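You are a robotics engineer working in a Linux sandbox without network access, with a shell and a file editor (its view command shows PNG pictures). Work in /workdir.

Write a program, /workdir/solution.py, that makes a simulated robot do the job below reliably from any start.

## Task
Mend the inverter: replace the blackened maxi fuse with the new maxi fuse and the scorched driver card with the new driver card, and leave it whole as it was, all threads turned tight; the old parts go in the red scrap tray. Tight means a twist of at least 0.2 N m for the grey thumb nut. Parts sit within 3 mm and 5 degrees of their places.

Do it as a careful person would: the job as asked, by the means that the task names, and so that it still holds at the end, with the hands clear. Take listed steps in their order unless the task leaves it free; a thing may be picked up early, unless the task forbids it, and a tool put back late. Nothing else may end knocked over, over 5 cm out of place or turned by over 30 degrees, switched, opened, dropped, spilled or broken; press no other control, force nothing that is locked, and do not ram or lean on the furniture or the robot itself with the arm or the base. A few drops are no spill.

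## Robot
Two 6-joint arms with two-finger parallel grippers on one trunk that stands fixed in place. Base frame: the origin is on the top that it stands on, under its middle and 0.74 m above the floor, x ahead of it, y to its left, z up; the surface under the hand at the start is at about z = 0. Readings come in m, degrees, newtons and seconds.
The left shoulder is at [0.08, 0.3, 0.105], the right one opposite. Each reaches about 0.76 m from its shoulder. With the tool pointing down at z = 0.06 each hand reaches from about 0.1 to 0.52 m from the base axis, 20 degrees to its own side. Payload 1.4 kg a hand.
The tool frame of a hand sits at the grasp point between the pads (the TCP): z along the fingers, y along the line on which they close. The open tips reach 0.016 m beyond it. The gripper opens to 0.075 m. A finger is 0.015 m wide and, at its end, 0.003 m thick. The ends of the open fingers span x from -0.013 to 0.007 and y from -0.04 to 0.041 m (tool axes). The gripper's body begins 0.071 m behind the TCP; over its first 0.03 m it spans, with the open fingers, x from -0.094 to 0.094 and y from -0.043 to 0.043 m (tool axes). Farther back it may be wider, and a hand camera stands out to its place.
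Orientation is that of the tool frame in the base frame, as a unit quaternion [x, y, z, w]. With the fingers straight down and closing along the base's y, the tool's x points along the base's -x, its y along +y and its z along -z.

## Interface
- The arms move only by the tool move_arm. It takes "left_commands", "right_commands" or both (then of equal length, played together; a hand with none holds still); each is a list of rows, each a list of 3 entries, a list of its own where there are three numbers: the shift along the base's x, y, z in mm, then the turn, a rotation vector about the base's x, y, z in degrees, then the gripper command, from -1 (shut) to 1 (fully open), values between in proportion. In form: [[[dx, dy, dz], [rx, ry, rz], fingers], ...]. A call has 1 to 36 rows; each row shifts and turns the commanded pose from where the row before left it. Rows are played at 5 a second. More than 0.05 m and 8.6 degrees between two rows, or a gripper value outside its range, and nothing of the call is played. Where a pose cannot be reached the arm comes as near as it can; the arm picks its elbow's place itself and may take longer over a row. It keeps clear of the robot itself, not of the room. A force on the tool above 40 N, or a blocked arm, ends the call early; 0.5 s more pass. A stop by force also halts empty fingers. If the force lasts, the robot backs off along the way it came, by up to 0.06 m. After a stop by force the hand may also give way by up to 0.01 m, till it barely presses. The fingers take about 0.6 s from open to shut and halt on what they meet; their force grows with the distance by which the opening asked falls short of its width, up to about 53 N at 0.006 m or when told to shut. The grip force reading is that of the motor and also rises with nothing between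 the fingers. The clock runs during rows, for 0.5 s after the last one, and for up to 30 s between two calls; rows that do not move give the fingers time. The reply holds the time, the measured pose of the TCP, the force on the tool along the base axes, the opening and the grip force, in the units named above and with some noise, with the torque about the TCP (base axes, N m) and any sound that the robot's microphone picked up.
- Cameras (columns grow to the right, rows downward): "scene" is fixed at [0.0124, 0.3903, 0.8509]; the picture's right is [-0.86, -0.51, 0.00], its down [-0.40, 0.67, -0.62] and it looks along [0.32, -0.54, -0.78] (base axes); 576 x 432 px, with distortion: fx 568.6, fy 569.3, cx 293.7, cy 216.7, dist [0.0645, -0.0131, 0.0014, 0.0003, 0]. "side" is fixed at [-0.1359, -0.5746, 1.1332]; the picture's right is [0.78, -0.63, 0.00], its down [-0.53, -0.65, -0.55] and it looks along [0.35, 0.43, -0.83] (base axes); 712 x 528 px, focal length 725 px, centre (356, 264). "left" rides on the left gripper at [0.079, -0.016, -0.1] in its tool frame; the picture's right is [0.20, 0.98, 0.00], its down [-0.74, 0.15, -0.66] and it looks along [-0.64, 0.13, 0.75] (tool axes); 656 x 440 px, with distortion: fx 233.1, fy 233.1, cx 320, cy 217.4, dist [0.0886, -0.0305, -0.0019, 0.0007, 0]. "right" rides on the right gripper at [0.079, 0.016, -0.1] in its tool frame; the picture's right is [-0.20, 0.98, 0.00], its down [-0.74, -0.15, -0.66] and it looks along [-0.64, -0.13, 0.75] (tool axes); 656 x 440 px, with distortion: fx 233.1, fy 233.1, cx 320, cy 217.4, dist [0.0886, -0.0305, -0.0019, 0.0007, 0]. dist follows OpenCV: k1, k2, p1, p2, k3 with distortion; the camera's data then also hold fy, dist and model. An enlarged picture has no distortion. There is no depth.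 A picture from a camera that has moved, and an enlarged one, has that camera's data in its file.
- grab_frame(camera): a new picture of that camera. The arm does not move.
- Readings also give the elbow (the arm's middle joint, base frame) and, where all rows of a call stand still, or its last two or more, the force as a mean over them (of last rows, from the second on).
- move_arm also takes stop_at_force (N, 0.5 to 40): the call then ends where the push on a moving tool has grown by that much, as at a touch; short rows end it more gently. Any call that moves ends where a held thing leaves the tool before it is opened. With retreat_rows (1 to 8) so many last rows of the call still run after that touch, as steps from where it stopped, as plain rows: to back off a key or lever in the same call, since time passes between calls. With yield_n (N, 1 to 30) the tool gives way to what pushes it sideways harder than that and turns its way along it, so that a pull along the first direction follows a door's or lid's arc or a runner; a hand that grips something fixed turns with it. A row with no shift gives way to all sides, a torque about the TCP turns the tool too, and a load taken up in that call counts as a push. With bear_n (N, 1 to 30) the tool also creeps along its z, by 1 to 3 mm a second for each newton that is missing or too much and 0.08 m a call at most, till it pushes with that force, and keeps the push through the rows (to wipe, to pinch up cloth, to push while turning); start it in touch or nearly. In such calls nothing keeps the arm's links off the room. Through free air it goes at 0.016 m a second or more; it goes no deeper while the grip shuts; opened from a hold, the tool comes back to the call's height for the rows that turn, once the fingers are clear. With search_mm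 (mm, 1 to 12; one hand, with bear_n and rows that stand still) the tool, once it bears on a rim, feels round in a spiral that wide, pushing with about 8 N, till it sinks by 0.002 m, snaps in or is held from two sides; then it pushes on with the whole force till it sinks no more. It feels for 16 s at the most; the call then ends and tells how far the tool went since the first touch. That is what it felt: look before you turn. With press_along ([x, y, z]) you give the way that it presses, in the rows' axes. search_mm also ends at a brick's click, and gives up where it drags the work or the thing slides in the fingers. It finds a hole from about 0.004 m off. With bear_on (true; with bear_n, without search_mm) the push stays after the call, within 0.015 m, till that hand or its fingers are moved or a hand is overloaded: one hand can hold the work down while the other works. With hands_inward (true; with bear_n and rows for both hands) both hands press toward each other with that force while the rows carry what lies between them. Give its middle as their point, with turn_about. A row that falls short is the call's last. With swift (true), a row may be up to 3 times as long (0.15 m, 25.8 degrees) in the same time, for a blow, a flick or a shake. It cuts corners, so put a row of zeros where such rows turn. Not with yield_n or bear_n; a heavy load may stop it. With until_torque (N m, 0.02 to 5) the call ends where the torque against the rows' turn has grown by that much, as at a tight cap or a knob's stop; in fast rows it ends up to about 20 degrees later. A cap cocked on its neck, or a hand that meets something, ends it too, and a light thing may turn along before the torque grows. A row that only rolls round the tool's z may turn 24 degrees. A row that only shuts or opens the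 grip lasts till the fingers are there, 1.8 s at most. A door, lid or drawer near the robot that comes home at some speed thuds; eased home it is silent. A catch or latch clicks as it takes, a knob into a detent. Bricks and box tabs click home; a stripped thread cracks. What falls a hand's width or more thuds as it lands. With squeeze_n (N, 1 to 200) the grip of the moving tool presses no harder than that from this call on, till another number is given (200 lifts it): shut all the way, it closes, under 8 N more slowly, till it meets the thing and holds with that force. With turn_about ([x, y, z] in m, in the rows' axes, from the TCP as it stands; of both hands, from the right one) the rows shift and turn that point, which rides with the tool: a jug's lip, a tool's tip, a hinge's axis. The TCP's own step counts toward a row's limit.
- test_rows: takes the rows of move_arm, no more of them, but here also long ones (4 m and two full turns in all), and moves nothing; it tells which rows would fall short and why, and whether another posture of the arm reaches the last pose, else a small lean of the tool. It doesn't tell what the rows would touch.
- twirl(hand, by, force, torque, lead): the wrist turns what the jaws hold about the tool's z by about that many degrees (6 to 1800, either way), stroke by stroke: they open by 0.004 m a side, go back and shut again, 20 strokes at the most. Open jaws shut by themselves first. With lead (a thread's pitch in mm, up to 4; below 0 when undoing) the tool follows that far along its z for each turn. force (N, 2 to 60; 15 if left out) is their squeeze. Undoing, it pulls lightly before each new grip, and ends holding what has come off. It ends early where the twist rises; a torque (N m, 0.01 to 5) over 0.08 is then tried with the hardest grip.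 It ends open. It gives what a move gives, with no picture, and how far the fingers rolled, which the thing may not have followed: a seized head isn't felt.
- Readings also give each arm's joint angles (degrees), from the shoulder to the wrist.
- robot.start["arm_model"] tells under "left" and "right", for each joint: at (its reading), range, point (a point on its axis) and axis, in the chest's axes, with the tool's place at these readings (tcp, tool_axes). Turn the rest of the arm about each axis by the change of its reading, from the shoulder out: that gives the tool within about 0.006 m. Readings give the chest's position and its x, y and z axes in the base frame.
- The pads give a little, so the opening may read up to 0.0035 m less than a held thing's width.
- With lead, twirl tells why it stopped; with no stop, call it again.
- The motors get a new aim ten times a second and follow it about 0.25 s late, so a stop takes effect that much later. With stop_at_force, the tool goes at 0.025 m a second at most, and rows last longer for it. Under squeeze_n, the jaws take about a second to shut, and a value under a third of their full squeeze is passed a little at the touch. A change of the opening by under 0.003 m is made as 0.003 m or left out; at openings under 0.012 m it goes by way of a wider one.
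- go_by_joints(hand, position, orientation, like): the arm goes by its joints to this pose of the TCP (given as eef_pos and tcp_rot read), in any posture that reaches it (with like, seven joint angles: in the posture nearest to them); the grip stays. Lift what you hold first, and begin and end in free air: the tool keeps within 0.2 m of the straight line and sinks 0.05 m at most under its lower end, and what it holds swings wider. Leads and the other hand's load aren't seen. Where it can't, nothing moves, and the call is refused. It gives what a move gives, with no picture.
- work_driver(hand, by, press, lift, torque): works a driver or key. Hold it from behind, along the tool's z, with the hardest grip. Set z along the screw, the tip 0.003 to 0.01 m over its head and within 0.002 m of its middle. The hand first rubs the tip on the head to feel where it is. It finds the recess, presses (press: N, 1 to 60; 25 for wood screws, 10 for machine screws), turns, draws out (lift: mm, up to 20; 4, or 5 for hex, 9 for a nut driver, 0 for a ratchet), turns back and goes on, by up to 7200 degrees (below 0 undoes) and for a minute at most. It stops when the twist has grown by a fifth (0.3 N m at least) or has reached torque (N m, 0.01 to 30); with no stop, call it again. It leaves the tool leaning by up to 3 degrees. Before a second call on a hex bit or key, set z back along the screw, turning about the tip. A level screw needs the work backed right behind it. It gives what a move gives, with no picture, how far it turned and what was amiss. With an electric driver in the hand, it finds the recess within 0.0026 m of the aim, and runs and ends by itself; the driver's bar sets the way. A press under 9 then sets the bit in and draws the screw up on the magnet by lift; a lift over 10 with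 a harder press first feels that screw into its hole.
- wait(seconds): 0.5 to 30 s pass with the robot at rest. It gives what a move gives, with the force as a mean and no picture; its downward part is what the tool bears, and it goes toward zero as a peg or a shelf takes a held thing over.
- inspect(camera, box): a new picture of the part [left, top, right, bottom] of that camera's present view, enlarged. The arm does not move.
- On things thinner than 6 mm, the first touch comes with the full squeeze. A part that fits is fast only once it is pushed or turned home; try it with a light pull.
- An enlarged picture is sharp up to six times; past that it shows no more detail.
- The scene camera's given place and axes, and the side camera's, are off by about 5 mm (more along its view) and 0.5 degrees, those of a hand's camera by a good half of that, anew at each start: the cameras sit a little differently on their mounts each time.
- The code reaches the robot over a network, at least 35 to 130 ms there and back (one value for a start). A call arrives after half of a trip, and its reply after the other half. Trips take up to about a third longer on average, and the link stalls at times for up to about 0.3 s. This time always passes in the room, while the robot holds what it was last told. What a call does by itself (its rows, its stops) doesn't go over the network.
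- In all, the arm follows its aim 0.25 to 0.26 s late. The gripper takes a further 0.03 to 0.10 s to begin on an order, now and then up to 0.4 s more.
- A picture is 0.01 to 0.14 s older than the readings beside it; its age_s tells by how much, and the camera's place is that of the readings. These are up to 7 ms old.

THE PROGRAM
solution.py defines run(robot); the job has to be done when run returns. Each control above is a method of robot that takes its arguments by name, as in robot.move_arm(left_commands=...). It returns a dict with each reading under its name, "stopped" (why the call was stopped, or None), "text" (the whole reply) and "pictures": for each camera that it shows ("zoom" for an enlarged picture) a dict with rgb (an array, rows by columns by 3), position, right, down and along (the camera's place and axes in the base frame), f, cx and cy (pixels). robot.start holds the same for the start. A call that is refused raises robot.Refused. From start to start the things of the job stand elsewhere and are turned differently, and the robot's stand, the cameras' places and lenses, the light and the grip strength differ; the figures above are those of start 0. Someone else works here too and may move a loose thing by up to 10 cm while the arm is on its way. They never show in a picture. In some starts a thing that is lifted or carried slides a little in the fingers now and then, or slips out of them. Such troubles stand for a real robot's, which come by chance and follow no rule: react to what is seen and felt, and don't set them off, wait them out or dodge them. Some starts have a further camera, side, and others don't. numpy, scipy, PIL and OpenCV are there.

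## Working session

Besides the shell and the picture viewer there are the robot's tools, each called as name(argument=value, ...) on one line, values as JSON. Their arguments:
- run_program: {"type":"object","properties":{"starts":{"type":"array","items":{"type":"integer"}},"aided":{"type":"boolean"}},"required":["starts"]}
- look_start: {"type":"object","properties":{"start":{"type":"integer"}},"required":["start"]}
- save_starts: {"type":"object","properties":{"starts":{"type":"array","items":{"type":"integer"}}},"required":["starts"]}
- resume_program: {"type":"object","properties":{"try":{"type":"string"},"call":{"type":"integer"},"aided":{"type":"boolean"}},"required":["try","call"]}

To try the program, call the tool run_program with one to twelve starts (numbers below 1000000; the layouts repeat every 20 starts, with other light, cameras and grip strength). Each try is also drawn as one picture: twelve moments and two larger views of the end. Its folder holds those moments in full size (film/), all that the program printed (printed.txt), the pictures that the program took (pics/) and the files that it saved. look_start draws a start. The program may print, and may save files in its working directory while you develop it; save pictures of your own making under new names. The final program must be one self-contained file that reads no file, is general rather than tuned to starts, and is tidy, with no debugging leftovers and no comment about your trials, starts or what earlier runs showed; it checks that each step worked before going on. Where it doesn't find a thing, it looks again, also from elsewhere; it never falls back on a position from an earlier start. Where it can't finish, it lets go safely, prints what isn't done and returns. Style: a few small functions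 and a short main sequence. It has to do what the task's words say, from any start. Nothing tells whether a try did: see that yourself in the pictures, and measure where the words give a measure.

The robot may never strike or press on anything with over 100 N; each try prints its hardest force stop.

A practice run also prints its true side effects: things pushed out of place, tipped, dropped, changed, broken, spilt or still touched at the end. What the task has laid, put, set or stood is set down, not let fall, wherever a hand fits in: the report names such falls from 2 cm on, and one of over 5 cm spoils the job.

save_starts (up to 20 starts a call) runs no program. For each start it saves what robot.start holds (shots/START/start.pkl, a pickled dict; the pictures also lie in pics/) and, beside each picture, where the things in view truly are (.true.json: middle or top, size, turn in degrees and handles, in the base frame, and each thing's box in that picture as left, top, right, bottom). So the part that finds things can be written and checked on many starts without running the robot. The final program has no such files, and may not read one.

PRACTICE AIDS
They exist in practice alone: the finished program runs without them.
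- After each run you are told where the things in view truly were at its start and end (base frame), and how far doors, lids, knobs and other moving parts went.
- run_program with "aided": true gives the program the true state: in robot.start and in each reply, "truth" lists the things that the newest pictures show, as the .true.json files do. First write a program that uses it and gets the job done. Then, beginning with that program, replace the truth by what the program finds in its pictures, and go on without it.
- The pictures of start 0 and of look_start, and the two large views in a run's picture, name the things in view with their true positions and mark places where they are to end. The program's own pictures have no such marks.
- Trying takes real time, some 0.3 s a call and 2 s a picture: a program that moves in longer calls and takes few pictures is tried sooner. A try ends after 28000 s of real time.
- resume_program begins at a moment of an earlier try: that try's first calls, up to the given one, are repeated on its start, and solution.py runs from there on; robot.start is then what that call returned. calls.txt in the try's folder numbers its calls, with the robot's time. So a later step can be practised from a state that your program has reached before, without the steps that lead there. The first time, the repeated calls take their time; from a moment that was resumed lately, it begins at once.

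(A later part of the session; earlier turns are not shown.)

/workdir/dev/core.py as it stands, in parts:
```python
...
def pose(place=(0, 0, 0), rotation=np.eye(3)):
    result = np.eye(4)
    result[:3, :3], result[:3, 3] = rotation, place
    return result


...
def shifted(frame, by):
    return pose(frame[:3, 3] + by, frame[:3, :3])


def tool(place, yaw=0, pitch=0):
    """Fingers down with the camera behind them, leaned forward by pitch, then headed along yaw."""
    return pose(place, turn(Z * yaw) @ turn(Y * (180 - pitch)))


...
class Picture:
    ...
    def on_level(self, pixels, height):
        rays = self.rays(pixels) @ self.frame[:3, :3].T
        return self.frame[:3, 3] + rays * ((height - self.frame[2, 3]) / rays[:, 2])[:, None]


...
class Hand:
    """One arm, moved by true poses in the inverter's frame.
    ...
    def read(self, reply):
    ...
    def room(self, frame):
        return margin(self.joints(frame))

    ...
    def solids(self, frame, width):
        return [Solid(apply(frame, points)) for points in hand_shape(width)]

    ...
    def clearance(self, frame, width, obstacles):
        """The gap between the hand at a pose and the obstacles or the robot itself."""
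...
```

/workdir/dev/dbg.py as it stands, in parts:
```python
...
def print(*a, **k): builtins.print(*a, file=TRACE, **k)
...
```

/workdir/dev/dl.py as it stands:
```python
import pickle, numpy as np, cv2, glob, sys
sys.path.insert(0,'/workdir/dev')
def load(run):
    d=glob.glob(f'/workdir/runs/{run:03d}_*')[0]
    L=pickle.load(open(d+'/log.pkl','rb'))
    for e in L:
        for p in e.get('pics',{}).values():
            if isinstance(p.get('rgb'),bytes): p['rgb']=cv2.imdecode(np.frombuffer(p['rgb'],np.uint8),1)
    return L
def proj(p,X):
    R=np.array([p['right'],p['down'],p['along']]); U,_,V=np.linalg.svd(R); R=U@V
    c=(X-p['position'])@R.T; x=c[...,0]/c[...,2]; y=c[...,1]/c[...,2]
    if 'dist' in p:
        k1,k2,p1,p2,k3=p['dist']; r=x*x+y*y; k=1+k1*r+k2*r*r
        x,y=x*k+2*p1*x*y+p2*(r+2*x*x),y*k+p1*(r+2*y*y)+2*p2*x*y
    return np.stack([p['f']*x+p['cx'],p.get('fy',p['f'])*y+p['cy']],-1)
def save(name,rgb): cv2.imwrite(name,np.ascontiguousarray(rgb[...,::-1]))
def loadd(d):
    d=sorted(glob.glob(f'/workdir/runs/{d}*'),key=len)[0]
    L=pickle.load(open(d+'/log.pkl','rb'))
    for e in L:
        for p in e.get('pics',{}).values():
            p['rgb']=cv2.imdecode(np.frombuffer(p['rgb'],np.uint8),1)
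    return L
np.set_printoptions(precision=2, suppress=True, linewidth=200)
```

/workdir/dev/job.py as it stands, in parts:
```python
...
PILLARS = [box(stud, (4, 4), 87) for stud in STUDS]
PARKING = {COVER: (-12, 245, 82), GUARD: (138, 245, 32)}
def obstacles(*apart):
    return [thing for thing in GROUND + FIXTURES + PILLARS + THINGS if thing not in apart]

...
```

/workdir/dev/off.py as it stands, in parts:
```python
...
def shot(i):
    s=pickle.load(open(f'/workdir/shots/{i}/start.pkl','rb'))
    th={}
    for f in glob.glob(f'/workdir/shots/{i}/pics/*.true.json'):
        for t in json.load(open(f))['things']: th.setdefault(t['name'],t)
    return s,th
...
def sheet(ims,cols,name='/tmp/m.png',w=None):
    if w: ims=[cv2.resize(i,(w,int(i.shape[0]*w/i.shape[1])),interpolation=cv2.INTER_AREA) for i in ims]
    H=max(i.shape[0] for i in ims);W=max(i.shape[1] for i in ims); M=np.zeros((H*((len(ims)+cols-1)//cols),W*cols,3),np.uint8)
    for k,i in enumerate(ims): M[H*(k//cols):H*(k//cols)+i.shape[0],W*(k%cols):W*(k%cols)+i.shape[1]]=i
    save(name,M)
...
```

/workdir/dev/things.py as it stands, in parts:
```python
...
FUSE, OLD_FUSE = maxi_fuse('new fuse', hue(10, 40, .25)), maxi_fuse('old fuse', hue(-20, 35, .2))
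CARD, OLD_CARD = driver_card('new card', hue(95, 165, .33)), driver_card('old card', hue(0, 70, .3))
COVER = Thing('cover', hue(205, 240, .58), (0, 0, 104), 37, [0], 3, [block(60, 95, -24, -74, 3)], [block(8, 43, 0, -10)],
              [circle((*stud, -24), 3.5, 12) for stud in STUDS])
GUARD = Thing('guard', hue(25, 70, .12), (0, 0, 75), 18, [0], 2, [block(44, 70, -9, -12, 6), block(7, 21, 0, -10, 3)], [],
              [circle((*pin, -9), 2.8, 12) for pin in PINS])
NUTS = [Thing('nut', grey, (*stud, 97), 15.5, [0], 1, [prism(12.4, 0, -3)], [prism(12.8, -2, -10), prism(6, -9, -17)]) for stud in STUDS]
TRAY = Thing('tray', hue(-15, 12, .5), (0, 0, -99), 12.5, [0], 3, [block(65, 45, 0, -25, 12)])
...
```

View /tmp/m.png

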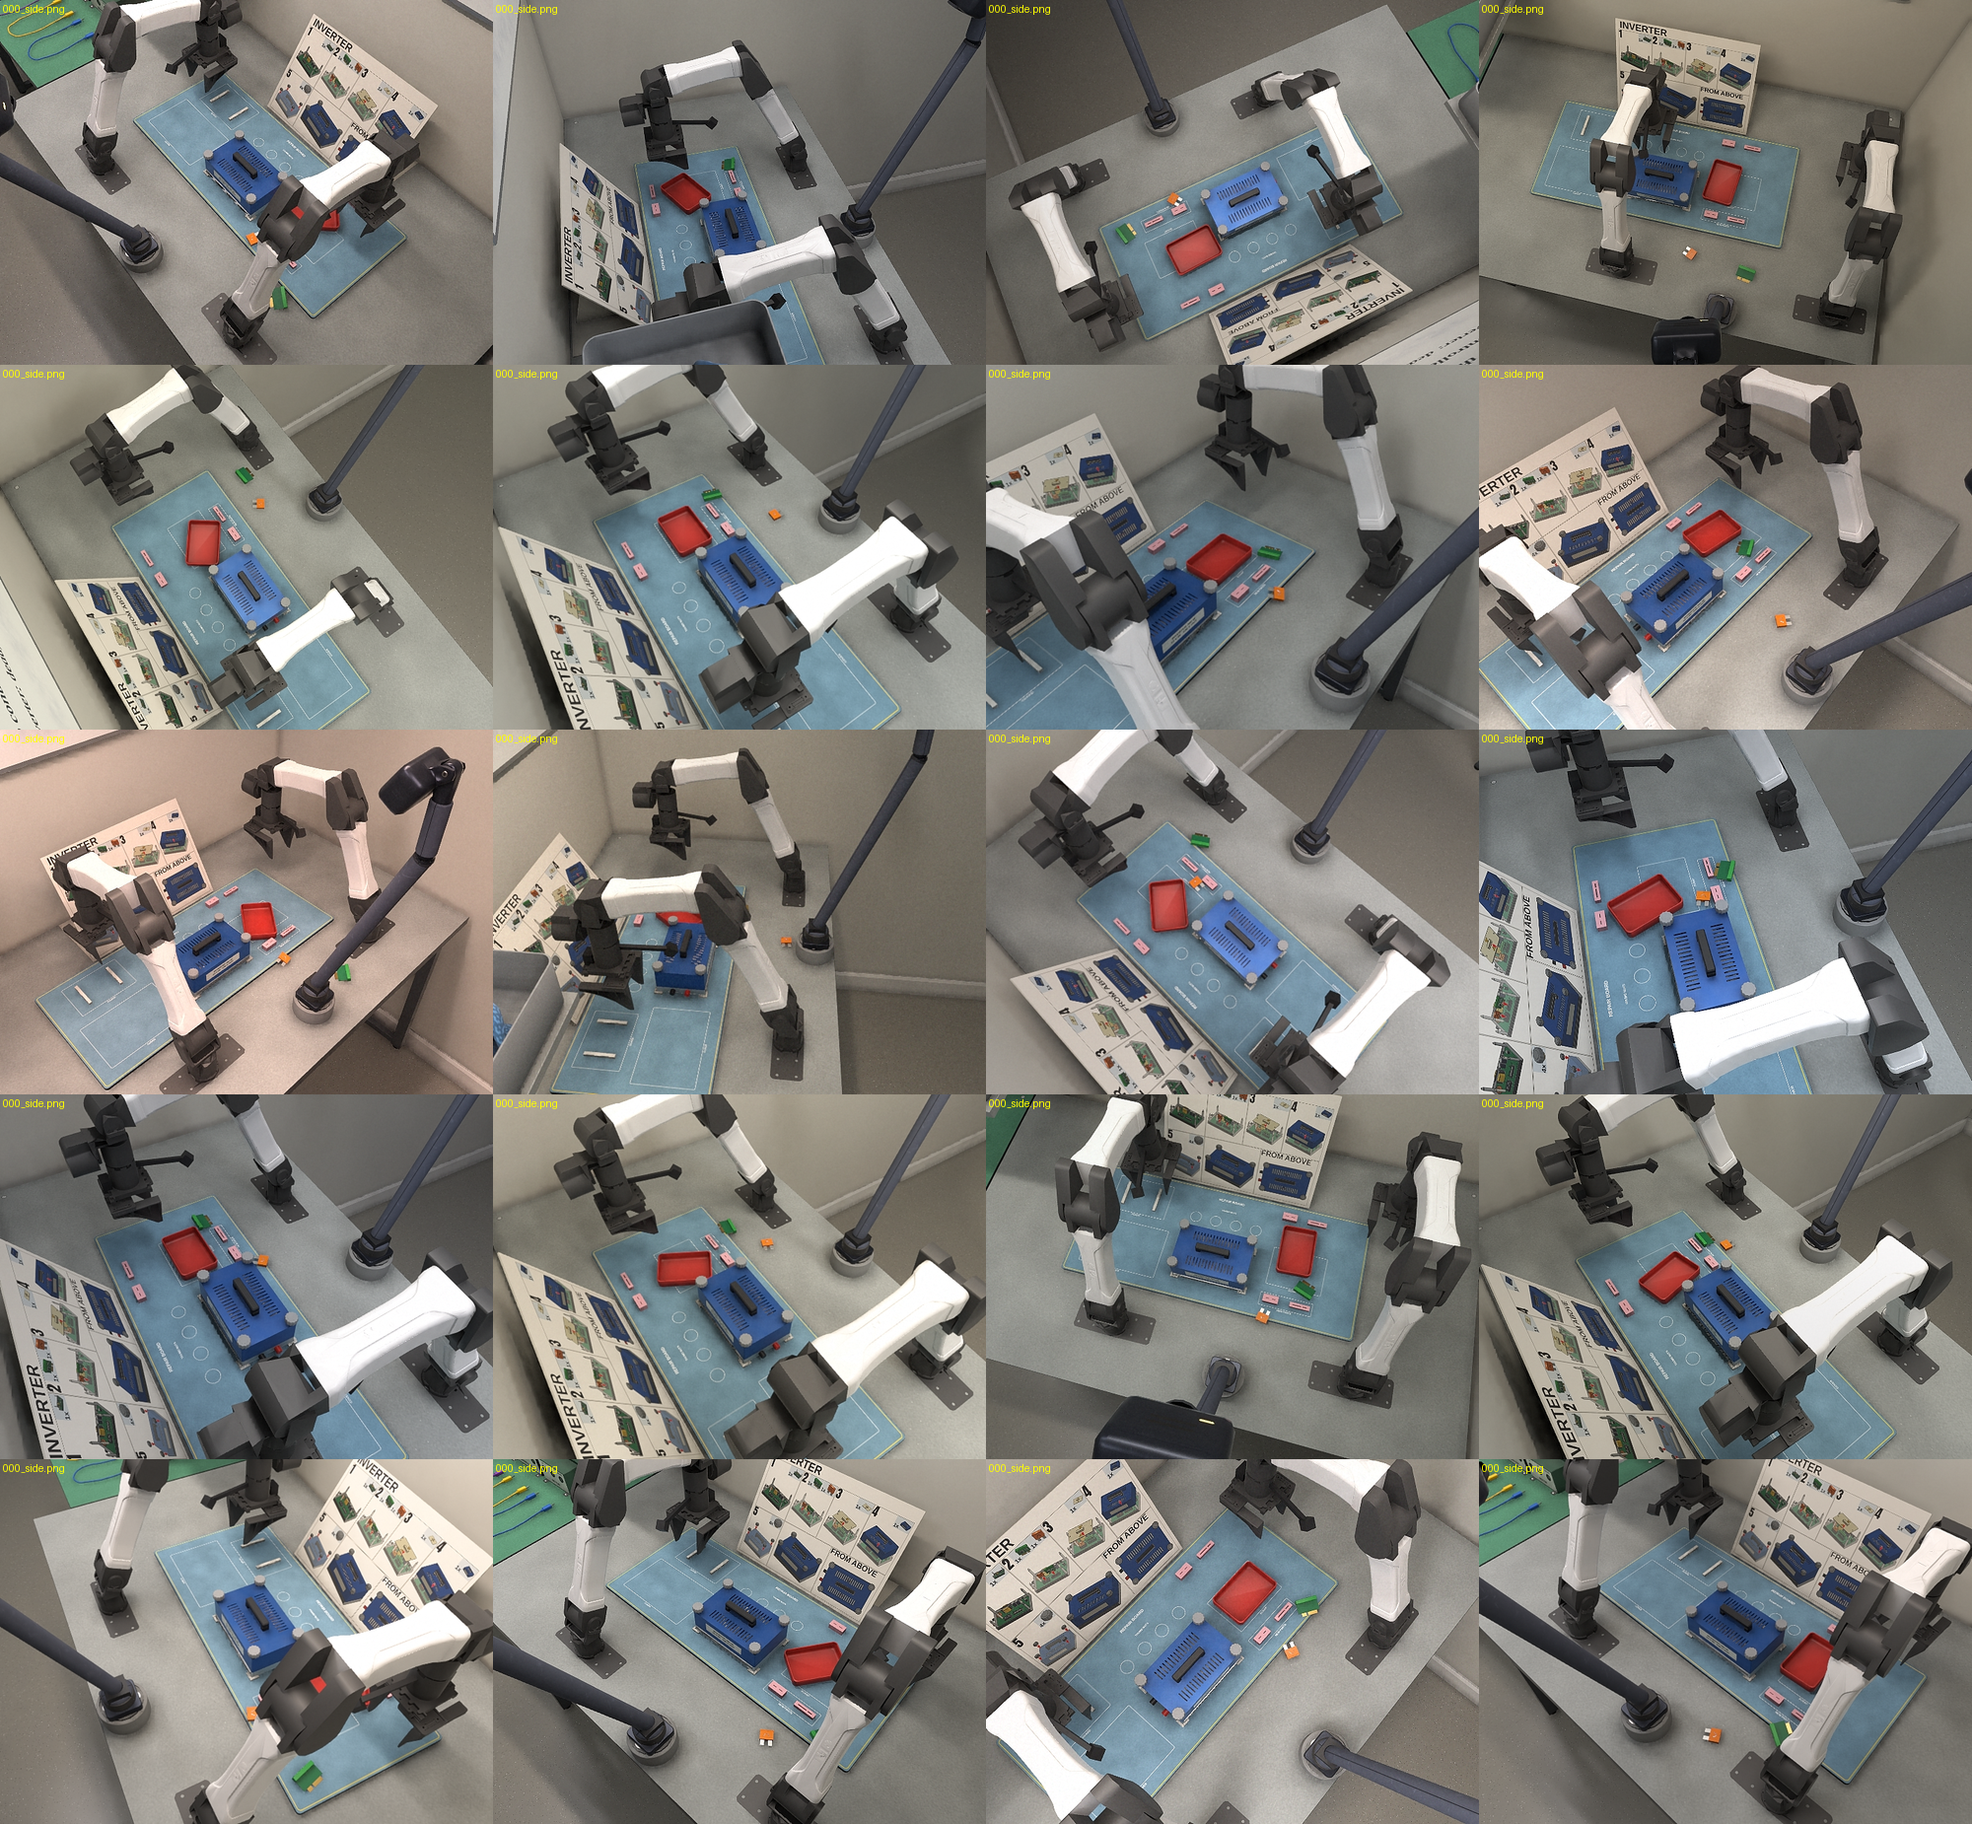

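```bash
cd /workdir; export PYTHONPATH=$PYTHONPATH:/workdir/dev; cat > /tmp/a.py <<'E'
from off import *
ims=[]
for i,c in ((1,'side'),(9,'side'),(2,'side'),(3,'side')):
    s,th=shot(i); p=Picture(s['pictures'][c]); print(i,p.frame[:3,3],p.size,[ (k,np.round(v.get('centre',v.get('top')),3)) for k,v in th.items()])
    ims.append(cv2.resize(p.rgb.astype(np.uint8),None,fx=1.4,fy=1.4))
sheet(ims,2)
E
python3 /tmp/a.py
```

```text
1 [ 518.4  750.6 1048.7] [712 528] [('inverter guard', array([ 0.33, -0.05,  0.07])), ('inverter cover', array([ 0.33, -0.05,  0.07])), ('new maxi fuse', array([ 0.29, -0.19,  0.01])), ('new driver card', array([ 0.26, -0.35,  0.01])), ('grey thumb nut', array([0.27, 0.04, 0.09])), ('inv scrap', array([ 0.41, -0.25,  0.01])), ('red scrap tray', array([ 0.41, -0.25,  0.02])), ('repair kit board', array([ 0.38, -0.05,  0.01])), ('inverter chassis', array([ 0.33, -0.04,  0.05])), ('inverter leaflet', array([ 0.64, -0.05,  0.13]))]
9 [  90.6 1017.9  927.2] [712 528] [('inverter guard', array([0.33, 0.1 , 0.07])), ('inverter cover', array([0.33, 0.1 , 0.07])), ('new maxi fuse', array([ 0.08, -0.03,  0.01])), ('new driver card', array([ 0.21, -0.16,  0.01])), ('grey thumb nut', array([0.27, 0.19, 0.09])), ('inv scrap', array([ 0.38, -0.09,  0.01])), ('inverter chassis', array([0.33, 0.11, 0.05])), ('repair kit board', array([0.38, 0.1 , 0.01])), ('red scrap tray', array([ 0.38, -0.09,  0.02])), ('inverter leaflet', array([0.64, 0.1 , 0.13]))]
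2 [ 581.6  -58.4 1355.6] [712 528] [('inverter guard', array([0.33, 0.1 , 0.07])), ('inverter cover', array([0.33, 0.1 , 0.07])), ('new maxi fuse', array([ 0.23, -0.06,  0.01])), ('new driver card', array([ 0.26, -0.22,  0.01])), ('grey thumb nut', array([0.27, 0.19, 0.09])), ('inv scrap', array([ 0.38, -0.07,  0.01])), ('inverter chassis', array([0.33, 0.11, 0.05])), ('repair kit board', array([0.38, 0.1 , 0.01])), ('red scrap tray', array([ 0.38, -0.07,  0.02])), ('inverter leaflet', array([0.64, 0.1 , 0.13]))]
3 [-151.7  -57.  1432.1] [712 528] [('inverter guard', array([0.33, 0.25, 0.07])), ('inverter cover', array([0.33, 0.25, 0.07])), ('new maxi fuse', array([0.14, 0.12, 0.01])), ('new driver card', array([ 0.12, -0.05,  0.  ])), ('grey thumb nut', array([0.27, 0.34, 0.09])), ('inv scrap', array([0.37, 0.07, 0.01])), ('inverter chassis', array([0.33, 0.26, 0.05])), ('repair kit board', array([0.38, 0.25, 0.01])), ('red scrap tray', array([0.37, 0.07, 0.02])), ('inverter leaflet', array([0.64, 0.25, 0.13]))]
```

View /tmp/m.png

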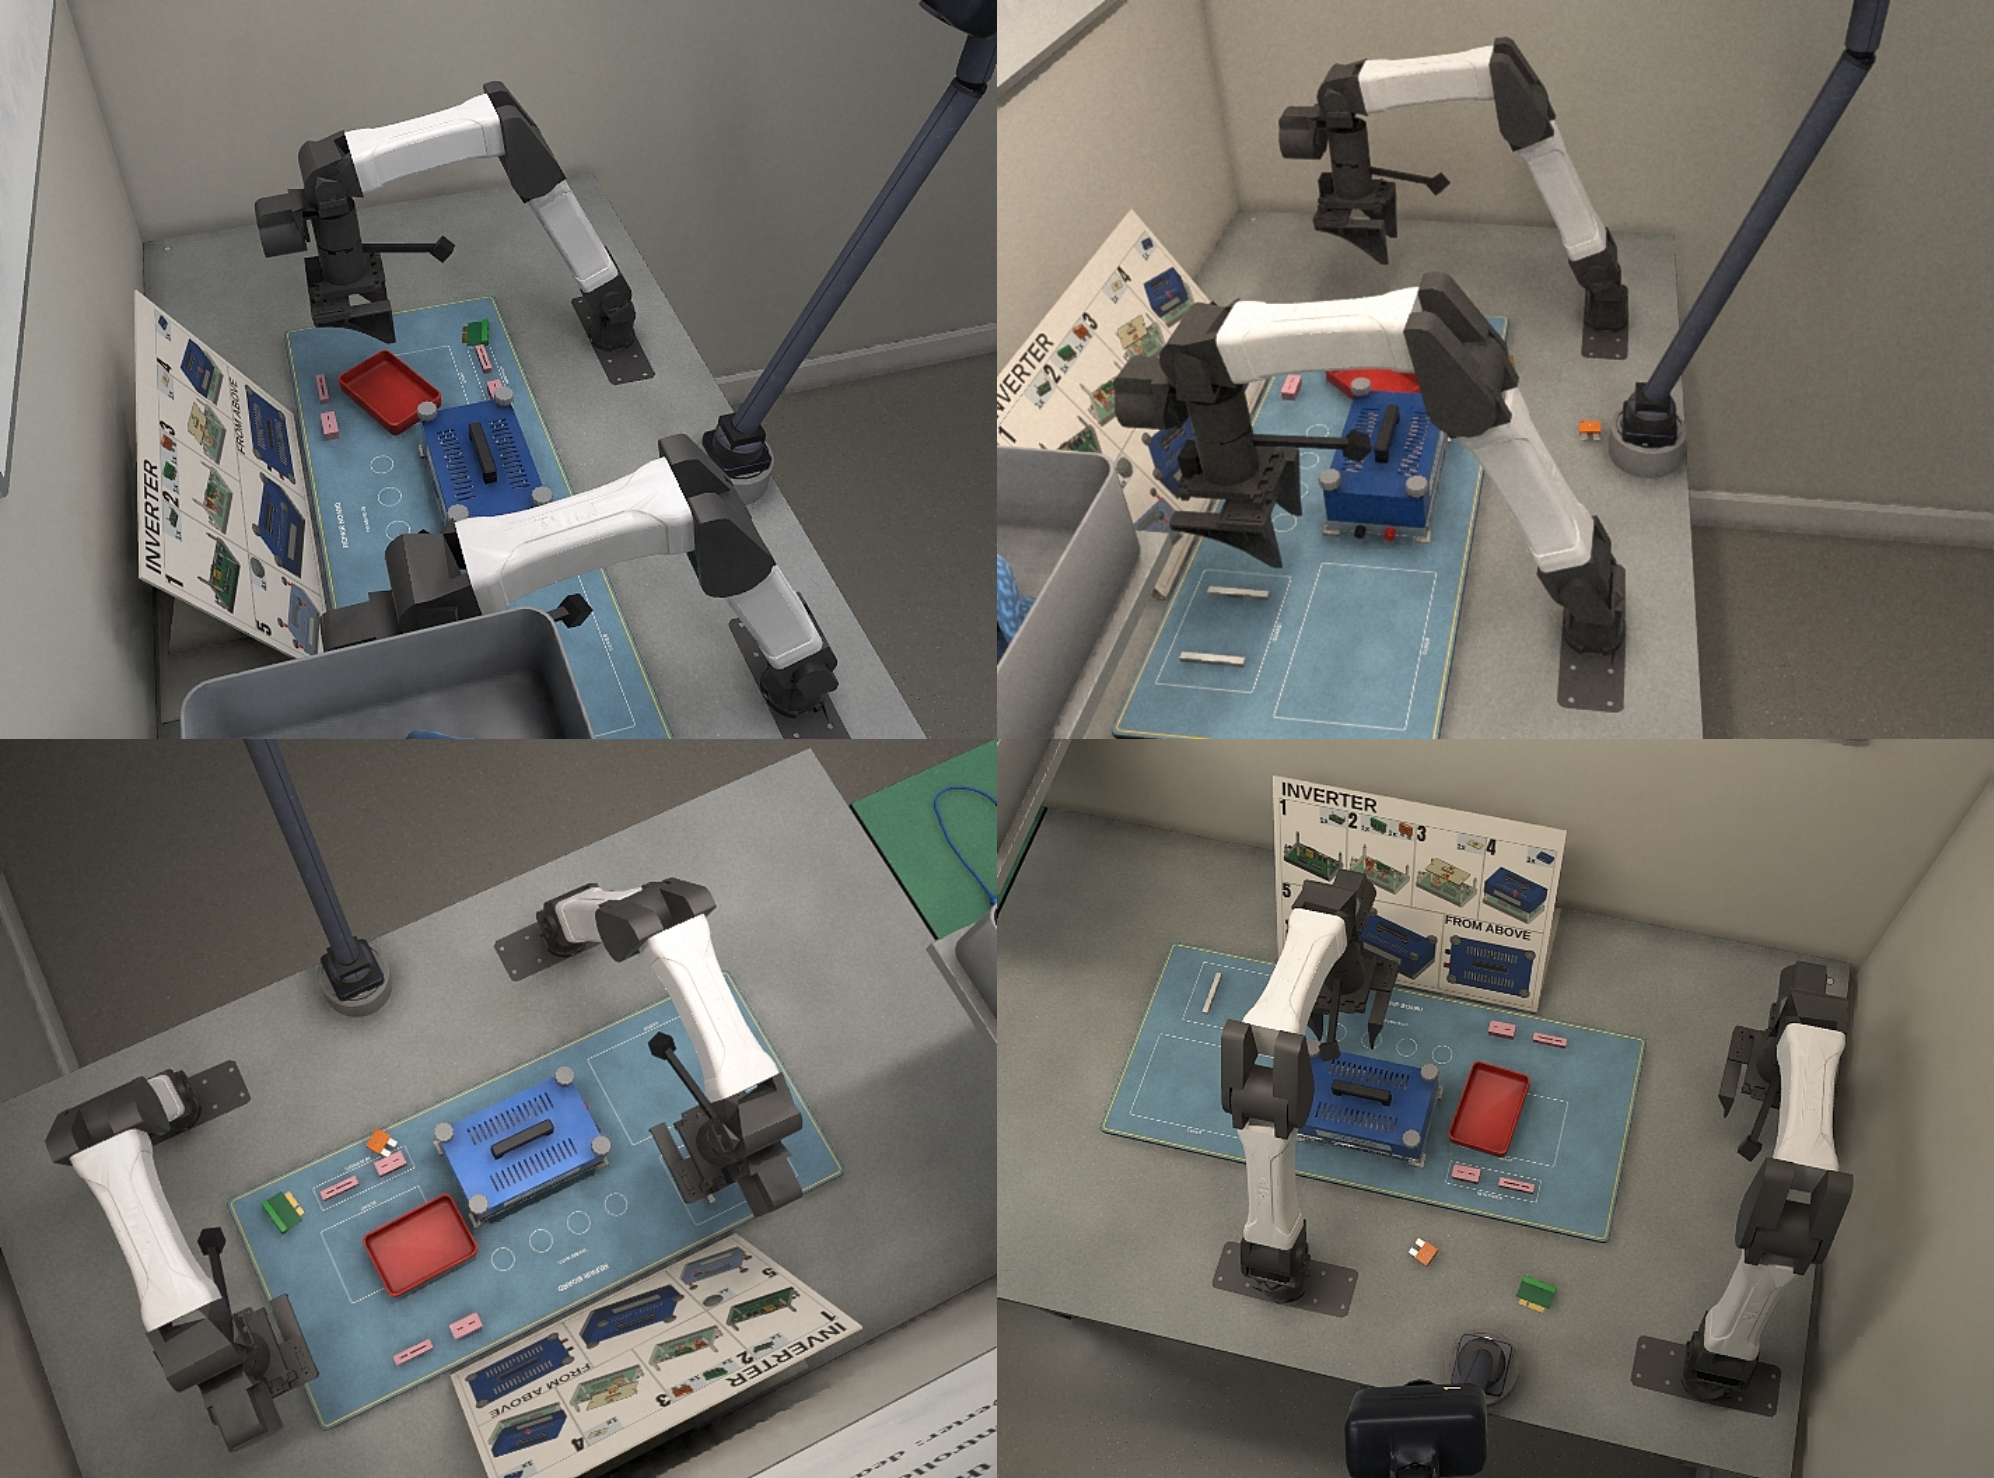

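```bash
cd /workdir; export PYTHONPATH=$PYTHONPATH:/workdir/dev; cat > /tmp/a.py <<'E'
from off import *
O={1:(325,-50),9:(325,100),2:(325,100),3:(325,250)}
P={}
for i in O:
    s,th=shot(i); p=Picture(s['pictures']['side']); p.frame[:2,3]-=O[i]; P[i]=p
def px(i,x,y): return np.array([x-(997 if i in(9,3) else 0),y-(739 if i in (2,3) else 0)])/1.4
print('wall corner L1',P[1].on_level(px(1,143,243),0),P[1].on_level(px(1,595,178),0),'L9',P[9].on_level(px(9,1240,210),0),P[9].on_level(px(9,1675,235),0),'L3',P[3].on_level(px(3,1853,965),0))
print('table left', P[2].on_level(px(2,810,748),0))
for h in (250,300,350,400,450,500):
    print(h,'bin corner',P[1].on_level(px(1,545,608),h)[0],P[9].on_level(px(9,1115,452),h)[0],'shelf',P[2].on_level(px(2,928,945),h)[0],P[9].on_level(px(9,1183,535),h)[0],P[9].on_level(px(9,1062,738),h)[0],P[3].on_level(px(3,1050,741),h)[0],P[3].on_level(px(3,998,870),h)[0])
E
python3 /tmp/a.py; grep -h "leant" runs/0*/trace.txt | head -20
```

```text
wall corner L1 [[ 411.83 -671.37    0.  ]] [[-384.08 -653.75    0.  ]] L9 [[ 415.05 -686.98    0.  ]] [[-384.08 -682.07    0.  ]] L3 [[ 427.13 -688.28    0.  ]]
table left [[-383.97  681.8     0.  ]]
250 bin corner [ 21.16 328.12 250.  ] [215.22 227.75 250.  ] shelf [ 25.71 516.63 250.  ] [110.87 326.45 250.  ] [129.63 531.25 250.  ] [381.42 549.33 250.  ] [158.49 536.37 250.  ]
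300 bin corner [ 31.94 357.7  300.  ] [182.02 278.71 300.  ] shelf [ 36.15 486.1  300.  ] [ 85.38 370.12 300.  ] [102.75 559.8  300.  ] [345.13 513.11 300.  ] [131.62 500.7  300.  ]
350 bin corner [ 42.73 387.28 350.  ] [148.83 329.67 350.  ] shelf [ 46.59 455.57 350.  ] [ 59.88 413.79 350.  ] [ 75.88 588.35 350.  ] [308.83 476.89 350.  ] [104.75 465.02 350.  ]
400 bin corner [ 53.51 416.86 400.  ] [115.63 380.62 400.  ] shelf [ 57.04 425.04 400.  ] [ 34.39 457.46 400.  ] [ 49.   616.89 400.  ] [272.53 440.67 400.  ] [ 77.89 429.35 400.  ]
450 bin corner [ 64.29 446.43 450.  ] [ 82.43 431.58 450.  ] shelf [ 67.48 394.52 450.  ] [  8.9  501.12 450.  ] [ 22.12 645.44 450.  ] [236.24 404.45 450.  ] [ 51.02 393.68 450.  ]
500 bin corner [ 75.07 476.01 500.  ] [ 49.24 482.53 500.  ] shelf [ 77.92 363.99 500.  ] [-16.59 544.79 500.  ] [ -4.76 673.99 500.  ] [199.94 368.23 500.  ] [ 24.15 358.01 500.  ]
21 new driver card r p[-256.34 -225.22  129.89] z[-0.74  3.9 ] e[ 0.66 11.78 19.89] [ 3.9   0.78 -1.07] F [1.9 2.6 5.2] T [ 0.13  0.   -0.06] w 75.0 0.1  ["right hand out of reach, approached as far as the arm can: row 3 (row 3: the arm would meet the robot's body; short by 0.012 m and 1.0 degrees)", 'the right forearm leant on something, up to 8 N']
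24 new driver card r p[-256.13 -250.61   65.31] z[-3.78 -1.9 ] e[  0.87 -13.61  -9.69] [-1.85  3.81  1.74] F [0.2 3.1 1.3] T [-0.06 -0.06  0.08] w 75.0 0.0  ['the right forearm leant on something, up to 7 N']
1 !! move_arm the left forearm leant on something, up to 18 N | stopped in row 4 (left hand): the arm was blocked; the commanded pose is now the measured one
20 !! move_arm the left forearm leant on something, up to 11 N | stopped in row 6 (left hand): the arm was blocked; the commanded pose is now the measured one
167 !! move_arm the left forearm leant on something, up to 19 N | stopped in row 11 (left hand): the arm was blocked; the commanded pose is now the measured one
168 !! go_by_joints the left forearm leant on something, up to 7 N
169 !! move_arm the left forearm leant on something, up to 5 N
178 !! move_arm the left forearm leant on something, up to 5 N
182 !! move_arm the left forearm leant on something, up to 4 N
183 !! move_arm the left forearm leant on something, up to 4 N
184 !! move_arm the left forearm leant on something, up to 4 N
185 !! move_arm the left forearm leant on something, up to 5 N
190 !! move_arm the left forearm leant on something, up to 4 N
192 !! move_arm the left forearm leant on something, up to 4 N
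194 !! move_arm the left forearm leant on something, up to 4 N
206 !! move_arm the left forearm leant on something, up to 4 N
226 !! move_arm the left forearm leant on something, up to 4 N
232 !! move_arm the left forearm leant on something, up to 4 N
255 !! move_arm the left forearm leant on something, up to 32 N | stopped in row 4 (left hand): the arm was blocked; the commanded pose is now the measured one
256 !! go_by_joints the left forearm leant on something, up to 18 N
```

```bash
cd /workdir; export PYTHONPATH=$PYTHONPATH:/workdir/dev
cat dev/new.py; cat > dev/sim.py <<'E'
from off import *
exec(open('/workdir/dev/things.py').read()); exec(open('/workdir/dev/job.py').read())
class Fake:
    def __init__(s,i): s.start=shot(i)[0]
STANDS={0:(325,0),1:(325,-50),2:(325,100),3:(325,250),5:(325,50),8:(275,100),19:(275,0)}
ORIGIN={0:0,12:0,13:0,1:1,2:2,4:2,6:2,9:2,3:3,5:5,7:5,10:5,11:5,15:5,16:5,17:5,18:5,8:8,14:8,19:19}
def hands(i):
    r=Fake(i); L,R=Hand(r,'left'),Hand(r,'right'); L.other,R.other=R,L
    for h in (L,R): h.placed=pose((*(-np.array(STANDS[ORIGIN[i]])),0))@h.foot
    return L,R
E
cat > /tmp/a.py <<'E'
from sim import *
COVER.frame=pose(PARKING[COVER]); GUARD.frame=pose(PARKING[GUARD])
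for k,n in enumerate(NUTS): n.frame=pose((118,84-56*k,25))
FUSE.frame=CARD.frame=TRAY.seat; TRAY.frame=pose((50,-190,33))
for i in STANDS:
    L,R=hands(i)
    for part,w in ((OLD_FUSE,24),(OLD_CARD,28)):
      for P,H,stud in ((R,L,(-51,86)),(L,R,(-51,-86))):
        res=[]
        for pp in range(10,51,5):
            g=part.seat@tool(-6*Z,90*P.side,pp)@pose(-8*Z)
            if min(P.room(g),P.room(shifted(g,40*Z)))<3: continue
            c=P.clearance(g,w,obstacles(part))
            S=P.solids(g,w)+P.solids(shifted(g,30*Z),w)
            for hp in range(30,66,5):
                hg=tool((*stud,74),90*H.side,hp)@pose(-8*Z)
                if H.room(hg)<3: continue
                c2=H.clearance(hg,24,[o for o in obstacles() if o not in PILLARS]); c3=H.clearance(hg,24,S)
                res.append((min(c*2,c2,c3/2),pp,hp,round(c),round(c2),round(c3)))
        print(i,part.name,P.name,[r[1:] for r in sorted(res,reverse=True)[:3]])
E
python3 /tmp/a.py
```

```text
# ---------------------------------------------------------------- the new parts

STUDS = np.array([(-51, 86, 0), (51, 86, 0), (-51, -86, 0), (51, -86, 0)], float)
GROUND = [Box((0, 0), (900, 900), -7), Box((50, 0), (162, 382), 2), Box((330, 0), (90, 300), 99)]
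HOLDERS = [Box((x, y), half, 22) for x in (-62, 177) for y, half in ((-165, (9, 19)), (-240, (5, 25)))]
CHASSIS = ([Box((0, 5), (63, 104), 32), Box((8, 0), (42, 65), 62)] + [Box(stud, (5, 5), 88) for stud in STUDS]
           + [Box((0, y), (4, 4), 76) for y in (-58, 58)])


def hover(hand, place, obstacles):
    """Look down on a place, with the board in view if that can be."""
    toward = heading(np.array([50, np.clip(place[1], -250, 250), 0]) - place + 60 * X)
    options = [(abs(wrap(yaw - toward)) / 30 + height / 25, 75, [hand.eased(tool((*place[:2], level), yaw)) for level in (height, SAFE)])
               for yaw in hand.bearing(place) + np.arange(-100, 101, 20) for height in (75, 105, SAFE)]
    hand.opening(75)
    hand.travel(hand.choose(options, obstacles, 20)[1][0])
    return hand.locate()


def pinches(part, lie):
    """Ways to pinch a lying part. The cheapest are by its width with its top away from the camera."""
    for yaw, size, downs, cost in ((0, part.width, part.pinch, 0), (180, part.width, part.pinch, 0),
                                   (90, part.length, [part.length / 2], 1.5), (-90, part.length, [part.length / 2], 1.5)):
        for (rank, down), pitch, play, depth in itertools.product(enumerate(downs), (25, 12, 0, -10, -17, -25, -33), (14, 8), (3.5, 1.5)):
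            tip = apply(lie, -Z * down)
            tip[2] = max(apply(lie, -Z * (down if size == part.width else part.length))[2] - depth, ground(tip) + .3)
            grip = tool(tip, heading(lie[:3, 2]) + yaw, pitch) @ pose((-3.5, 0, -16))
            ready = yaw == 0 and pitch == 25
            extra = rank / 2 + (14 - play) / 8 + (3.5 - depth) / 4 + (0 if ready else 1.5 + abs(pitch) / 50)
            yield cost + extra, size + play, [grip, shifted(grip, 40 * Z)], size, ready


def better_place(hand, part, lie, grip, width, obstacles):
    """A tool pose that lays the held part where it can be pinched the right way."""
    options = []
    for x in range(130, 331, 25):
        for y in range(-300, 1, 30):
            spot = apply(hand.base, (x, y, 0))
            spot[2] = ground(spot) + 4.5
            if abs(spot[0] + 122) > 35 and min(box.distance(spot) for box in obstacles[len(GROUND):]) > 38:
                for turned in range(-90, 91, 15):
                    laid = part.flat(spot, hand.bearing(spot) + turned + 180 * (lie[2, 0] > 0), np.sign(lie[2, 0]))
                    cost = norm([x - 220, y + 160]) / 100 + abs(turned) / 100
                    options.append((cost, width, [shifted(frame, 6 * Z) for frame in (laid @ inv(lie) @ grip, next(pinches(part, laid))[2][0])]))
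    return shifted(hand.choose(options, obstacles, 7)[1][0], -6 * Z)


def take_lying(hand, part, near, obstacles):
    for attempt in range(5):
        hover(hand, near, obstacles)
        hand.robot.tag = 'lying'; lie = part.lying(hand.zoom(near, 45)); hand.robot.tag = ''
        print('lie', untwist(lie), part.score, hand.count, truth(hand.robot, TRUE[part.name]))
        near = apply(lie, part.middle)
        width, (grip, above), size, ready = hand.choose(pinches(part, lie), obstacles, 5)
        print('grip', untwist(inv(lie) @ grip), width, size, ready, hand.gap)
        hand.opening(width + 10); hand.rise(SAFE); hand.travel(above); look(hand)
        hand.robot.tag = 'lying'; again = part.lying(hand.zoom(near, 40)); hand.robot.tag = ''
        print('again', untwist(inv(lie) @ again), part.score)
        move = apply(again, part.middle) - near
        lie, grip = shifted(lie, move), shifted(grip, move)
        hand.opening(width); hand.glide(shifted(grip, 20 * Z)); hand.settle(shifted(grip, 20 * Z), 1, 1.5)
        hand.glide(grip, 5); hand.settle(grip, 1.2, 2); show(hand, 'down', grip); held = inv(hand.true()) @ lie
        hand.jaws(0); show(hand, 'shut', grip); hand.glide(shifted(grip, 50 * Z))
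        if abs(hand.width - size + 1) > 3:
            print('missed'); hand.jaws(width); continue
        if ready:
            hand.robot.tag = 'given'; frame = hand.true() @ held
            seen = part.track(hand.zoom(apply(frame, part.middle), 35), frame, [3, 1, 3, 1, 6, 1]); hand.robot.tag = ''
            print('held', untwist(inv(frame) @ seen), part.score)
            return inv(hand.true()) @ seen
        down = better_place(hand, part, lie, grip, width, obstacles)
        hand.travel(shifted(down, 25 * Z)); look(hand); hand.glide(shifted(down, -Z), 5); show(hand, 'laid', down); hand.jaws(width)
        near = apply(down @ inv(grip) @ lie, part.middle)
        hand.glide(shifted(down, 40 * Z))


def hand_over(giver, taker, part, held):
    giver.travel(giver.base @ tool((175, -50, 110), 100, 55)); look(giver); show(giver, 'giver')
    frame = giver.true() @ held
    if part is FUSE and frame[2, 0] < 0:
        frame = frame @ pose(rotation=turn(Z * 180))
    taker.opening(part.thickness + 14)
    for back in (55, 25):
        grip = frame @ part.grip
        stand = shifted(grip, frame[:3, 2] * back)
        taker.travel(stand, 170) if back == 55 else taker.glide(stand)
        show(taker, 'stand', stand); look(taker)
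        taker.robot.tag = 'take'; HANDS['left'].errors_frame = frame; seen = part.track(taker.zoom(apply(frame, part.middle), 45), frame, [4, 4, 4, 3, 3, 3]); taker.robot.tag = ''
        print('seen', untwist(frame), untwist(inv(frame) @ seen), part.score); frame = seen
    grip = frame @ part.grip
    taker.settle(shifted(grip, frame[:3, 2] * 25), 1, 1.5); taker.glide(grip, 5); taker.settle(grip, 1, 1.5); show(taker, 'in', grip)
    giver.robot.tag = 'both'; giver.zoom(frame[:3, 3], 50); giver.robot.tag = ''
    taker.jaws(0); show(taker, 'shut', grip); giver.jaws(part.width + 16); show(giver, 'open')
    giver.glide(giver.true() @ pose(-45 * Z)); show(giver, 'back'); show(taker, 'has', grip)
    giver.robot.tag = 'both'; giver.zoom(frame[:3, 3], 50); taker.robot.tag = 'hand'; taker.zoom(apply(frame, part.middle), 30); giver.robot.tag = ''
TRUE = {'fuse': 'new maxi fuse', 'card': 'new driver card'}
FUSE.pinch, CARD.pinch = (16, 11, 6), (7.5,)
FUSE.grip, CARD.grip = tool((0, 1, 3), -90, 12), tool((0, 3, 3), -90, 12)
0 old fuse right [(50, 50, 1, 3, 21), (50, 40, 1, 7, 3), (50, 45, 1, 1, 12)]
0 old fuse left [(10, 55, 7, 19, 30), (15, 55, 6, 19, 35), (15, 50, 6, 28, 28)]
0 old card right [(40, 35, 7, 19, 31), (45, 35, 6, 19, 36), (45, 30, 6, 29, 28)]
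0 old card left [(50, 55, 7, 19, 37), (50, 50, 7, 28, 28), (45, 55, 5, 19, 28)]
1 old fuse right [(50, 50, 1, 3, 21), (50, 40, 1, 7, 3), (50, 45, 1, 1, 12)]
1 old fuse left [(10, 55, 7, 19, 30), (15, 55, 6, 19, 35), (15, 50, 6, 28, 28)]
1 old card right [(40, 35, 7, 19, 31), (45, 35, 6, 19, 36), (45, 30, 6, 29, 28)]
1 old card left [(50, 55, 7, 19, 37), (50, 50, 7, 28, 28), (45, 55, 5, 19, 28)]
2 old fuse right [(50, 50, 1, 3, 21), (50, 40, 1, 7, 3), (50, 45, 1, 1, 12)]
2 old fuse left [(10, 55, 7, 19, 30), (15, 55, 6, 19, 35), (15, 50, 6, 28, 28)]
2 old card right [(40, 35, 7, 19, 31), (45, 35, 6, 19, 36), (45, 30, 6, 29, 28)]
2 old card left [(50, 55, 7, 19, 37), (50, 50, 7, 28, 28), (45, 55, 5, 19, 28)]
3 old fuse right [(50, 30, 1, 29, -4), (45, 30, -1, 29, -6)]
3 old fuse left [(10, 55, 7, 19, 30), (15, 55, 6, 19, 35), (15, 50, 6, 28, 28)]
3 old card right [(45, 30, 6, 29, 28), (40, 30, 7, 29, 23), (35, 30, 7, 29, 16)]
3 old card left [(50, 55, 7, 19, 37), (50, 50, 7, 28, 28), (45, 55, 5, 19, 28)]
5 old fuse right [(50, 50, 1, 3, 21), (50, 40, 1, 7, 3), (50, 45, 1, 1, 12)]
5 old fuse left [(10, 55, 7, 19, 30), (15, 55, 6, 19, 35), (15, 50, 6, 28, 28)]
5 old card right [(40, 35, 7, 19, 31), (45, 35, 6, 19, 36), (45, 30, 6, 29, 28)]
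5 old card left [(50, 55, 7, 19, 37), (50, 50, 7, 28, 28), (45, 55, 5, 19, 28)]
8 old fuse right [(50, 50, 1, 3, 21), (50, 40, 1, 7, 3), (50, 45, 1, 1, 12)]
8 old fuse left [(10, 55, 7, 19, 30), (15, 55, 6, 19, 35), (15, 50, 6, 28, 28)]
8 old card right [(40, 35, 7, 19, 31), (45, 35, 6, 19, 36), (45, 30, 6, 29, 28)]
8 old card left [(50, 55, 7, 19, 37), (50, 50, 7, 28, 28), (45, 55, 5, 19, 28)]
19 old fuse right [(50, 50, 1, 3, 21), (50, 40, 1, 7, 3), (50, 45, 1, 1, 12)]
19 old fuse left [(10, 55, 7, 19, 30), (15, 55, 6, 19, 35), (15, 50, 6, 28, 28)]
19 old card right [(40, 35, 7, 19, 31), (45, 35, 6, 19, 36), (45, 30, 6, 29, 28)]
19 old card left [(50, 55, 7, 19, 37), (50, 50, 7, 28, 28), (45, 55, 5, 19, 28)]
```

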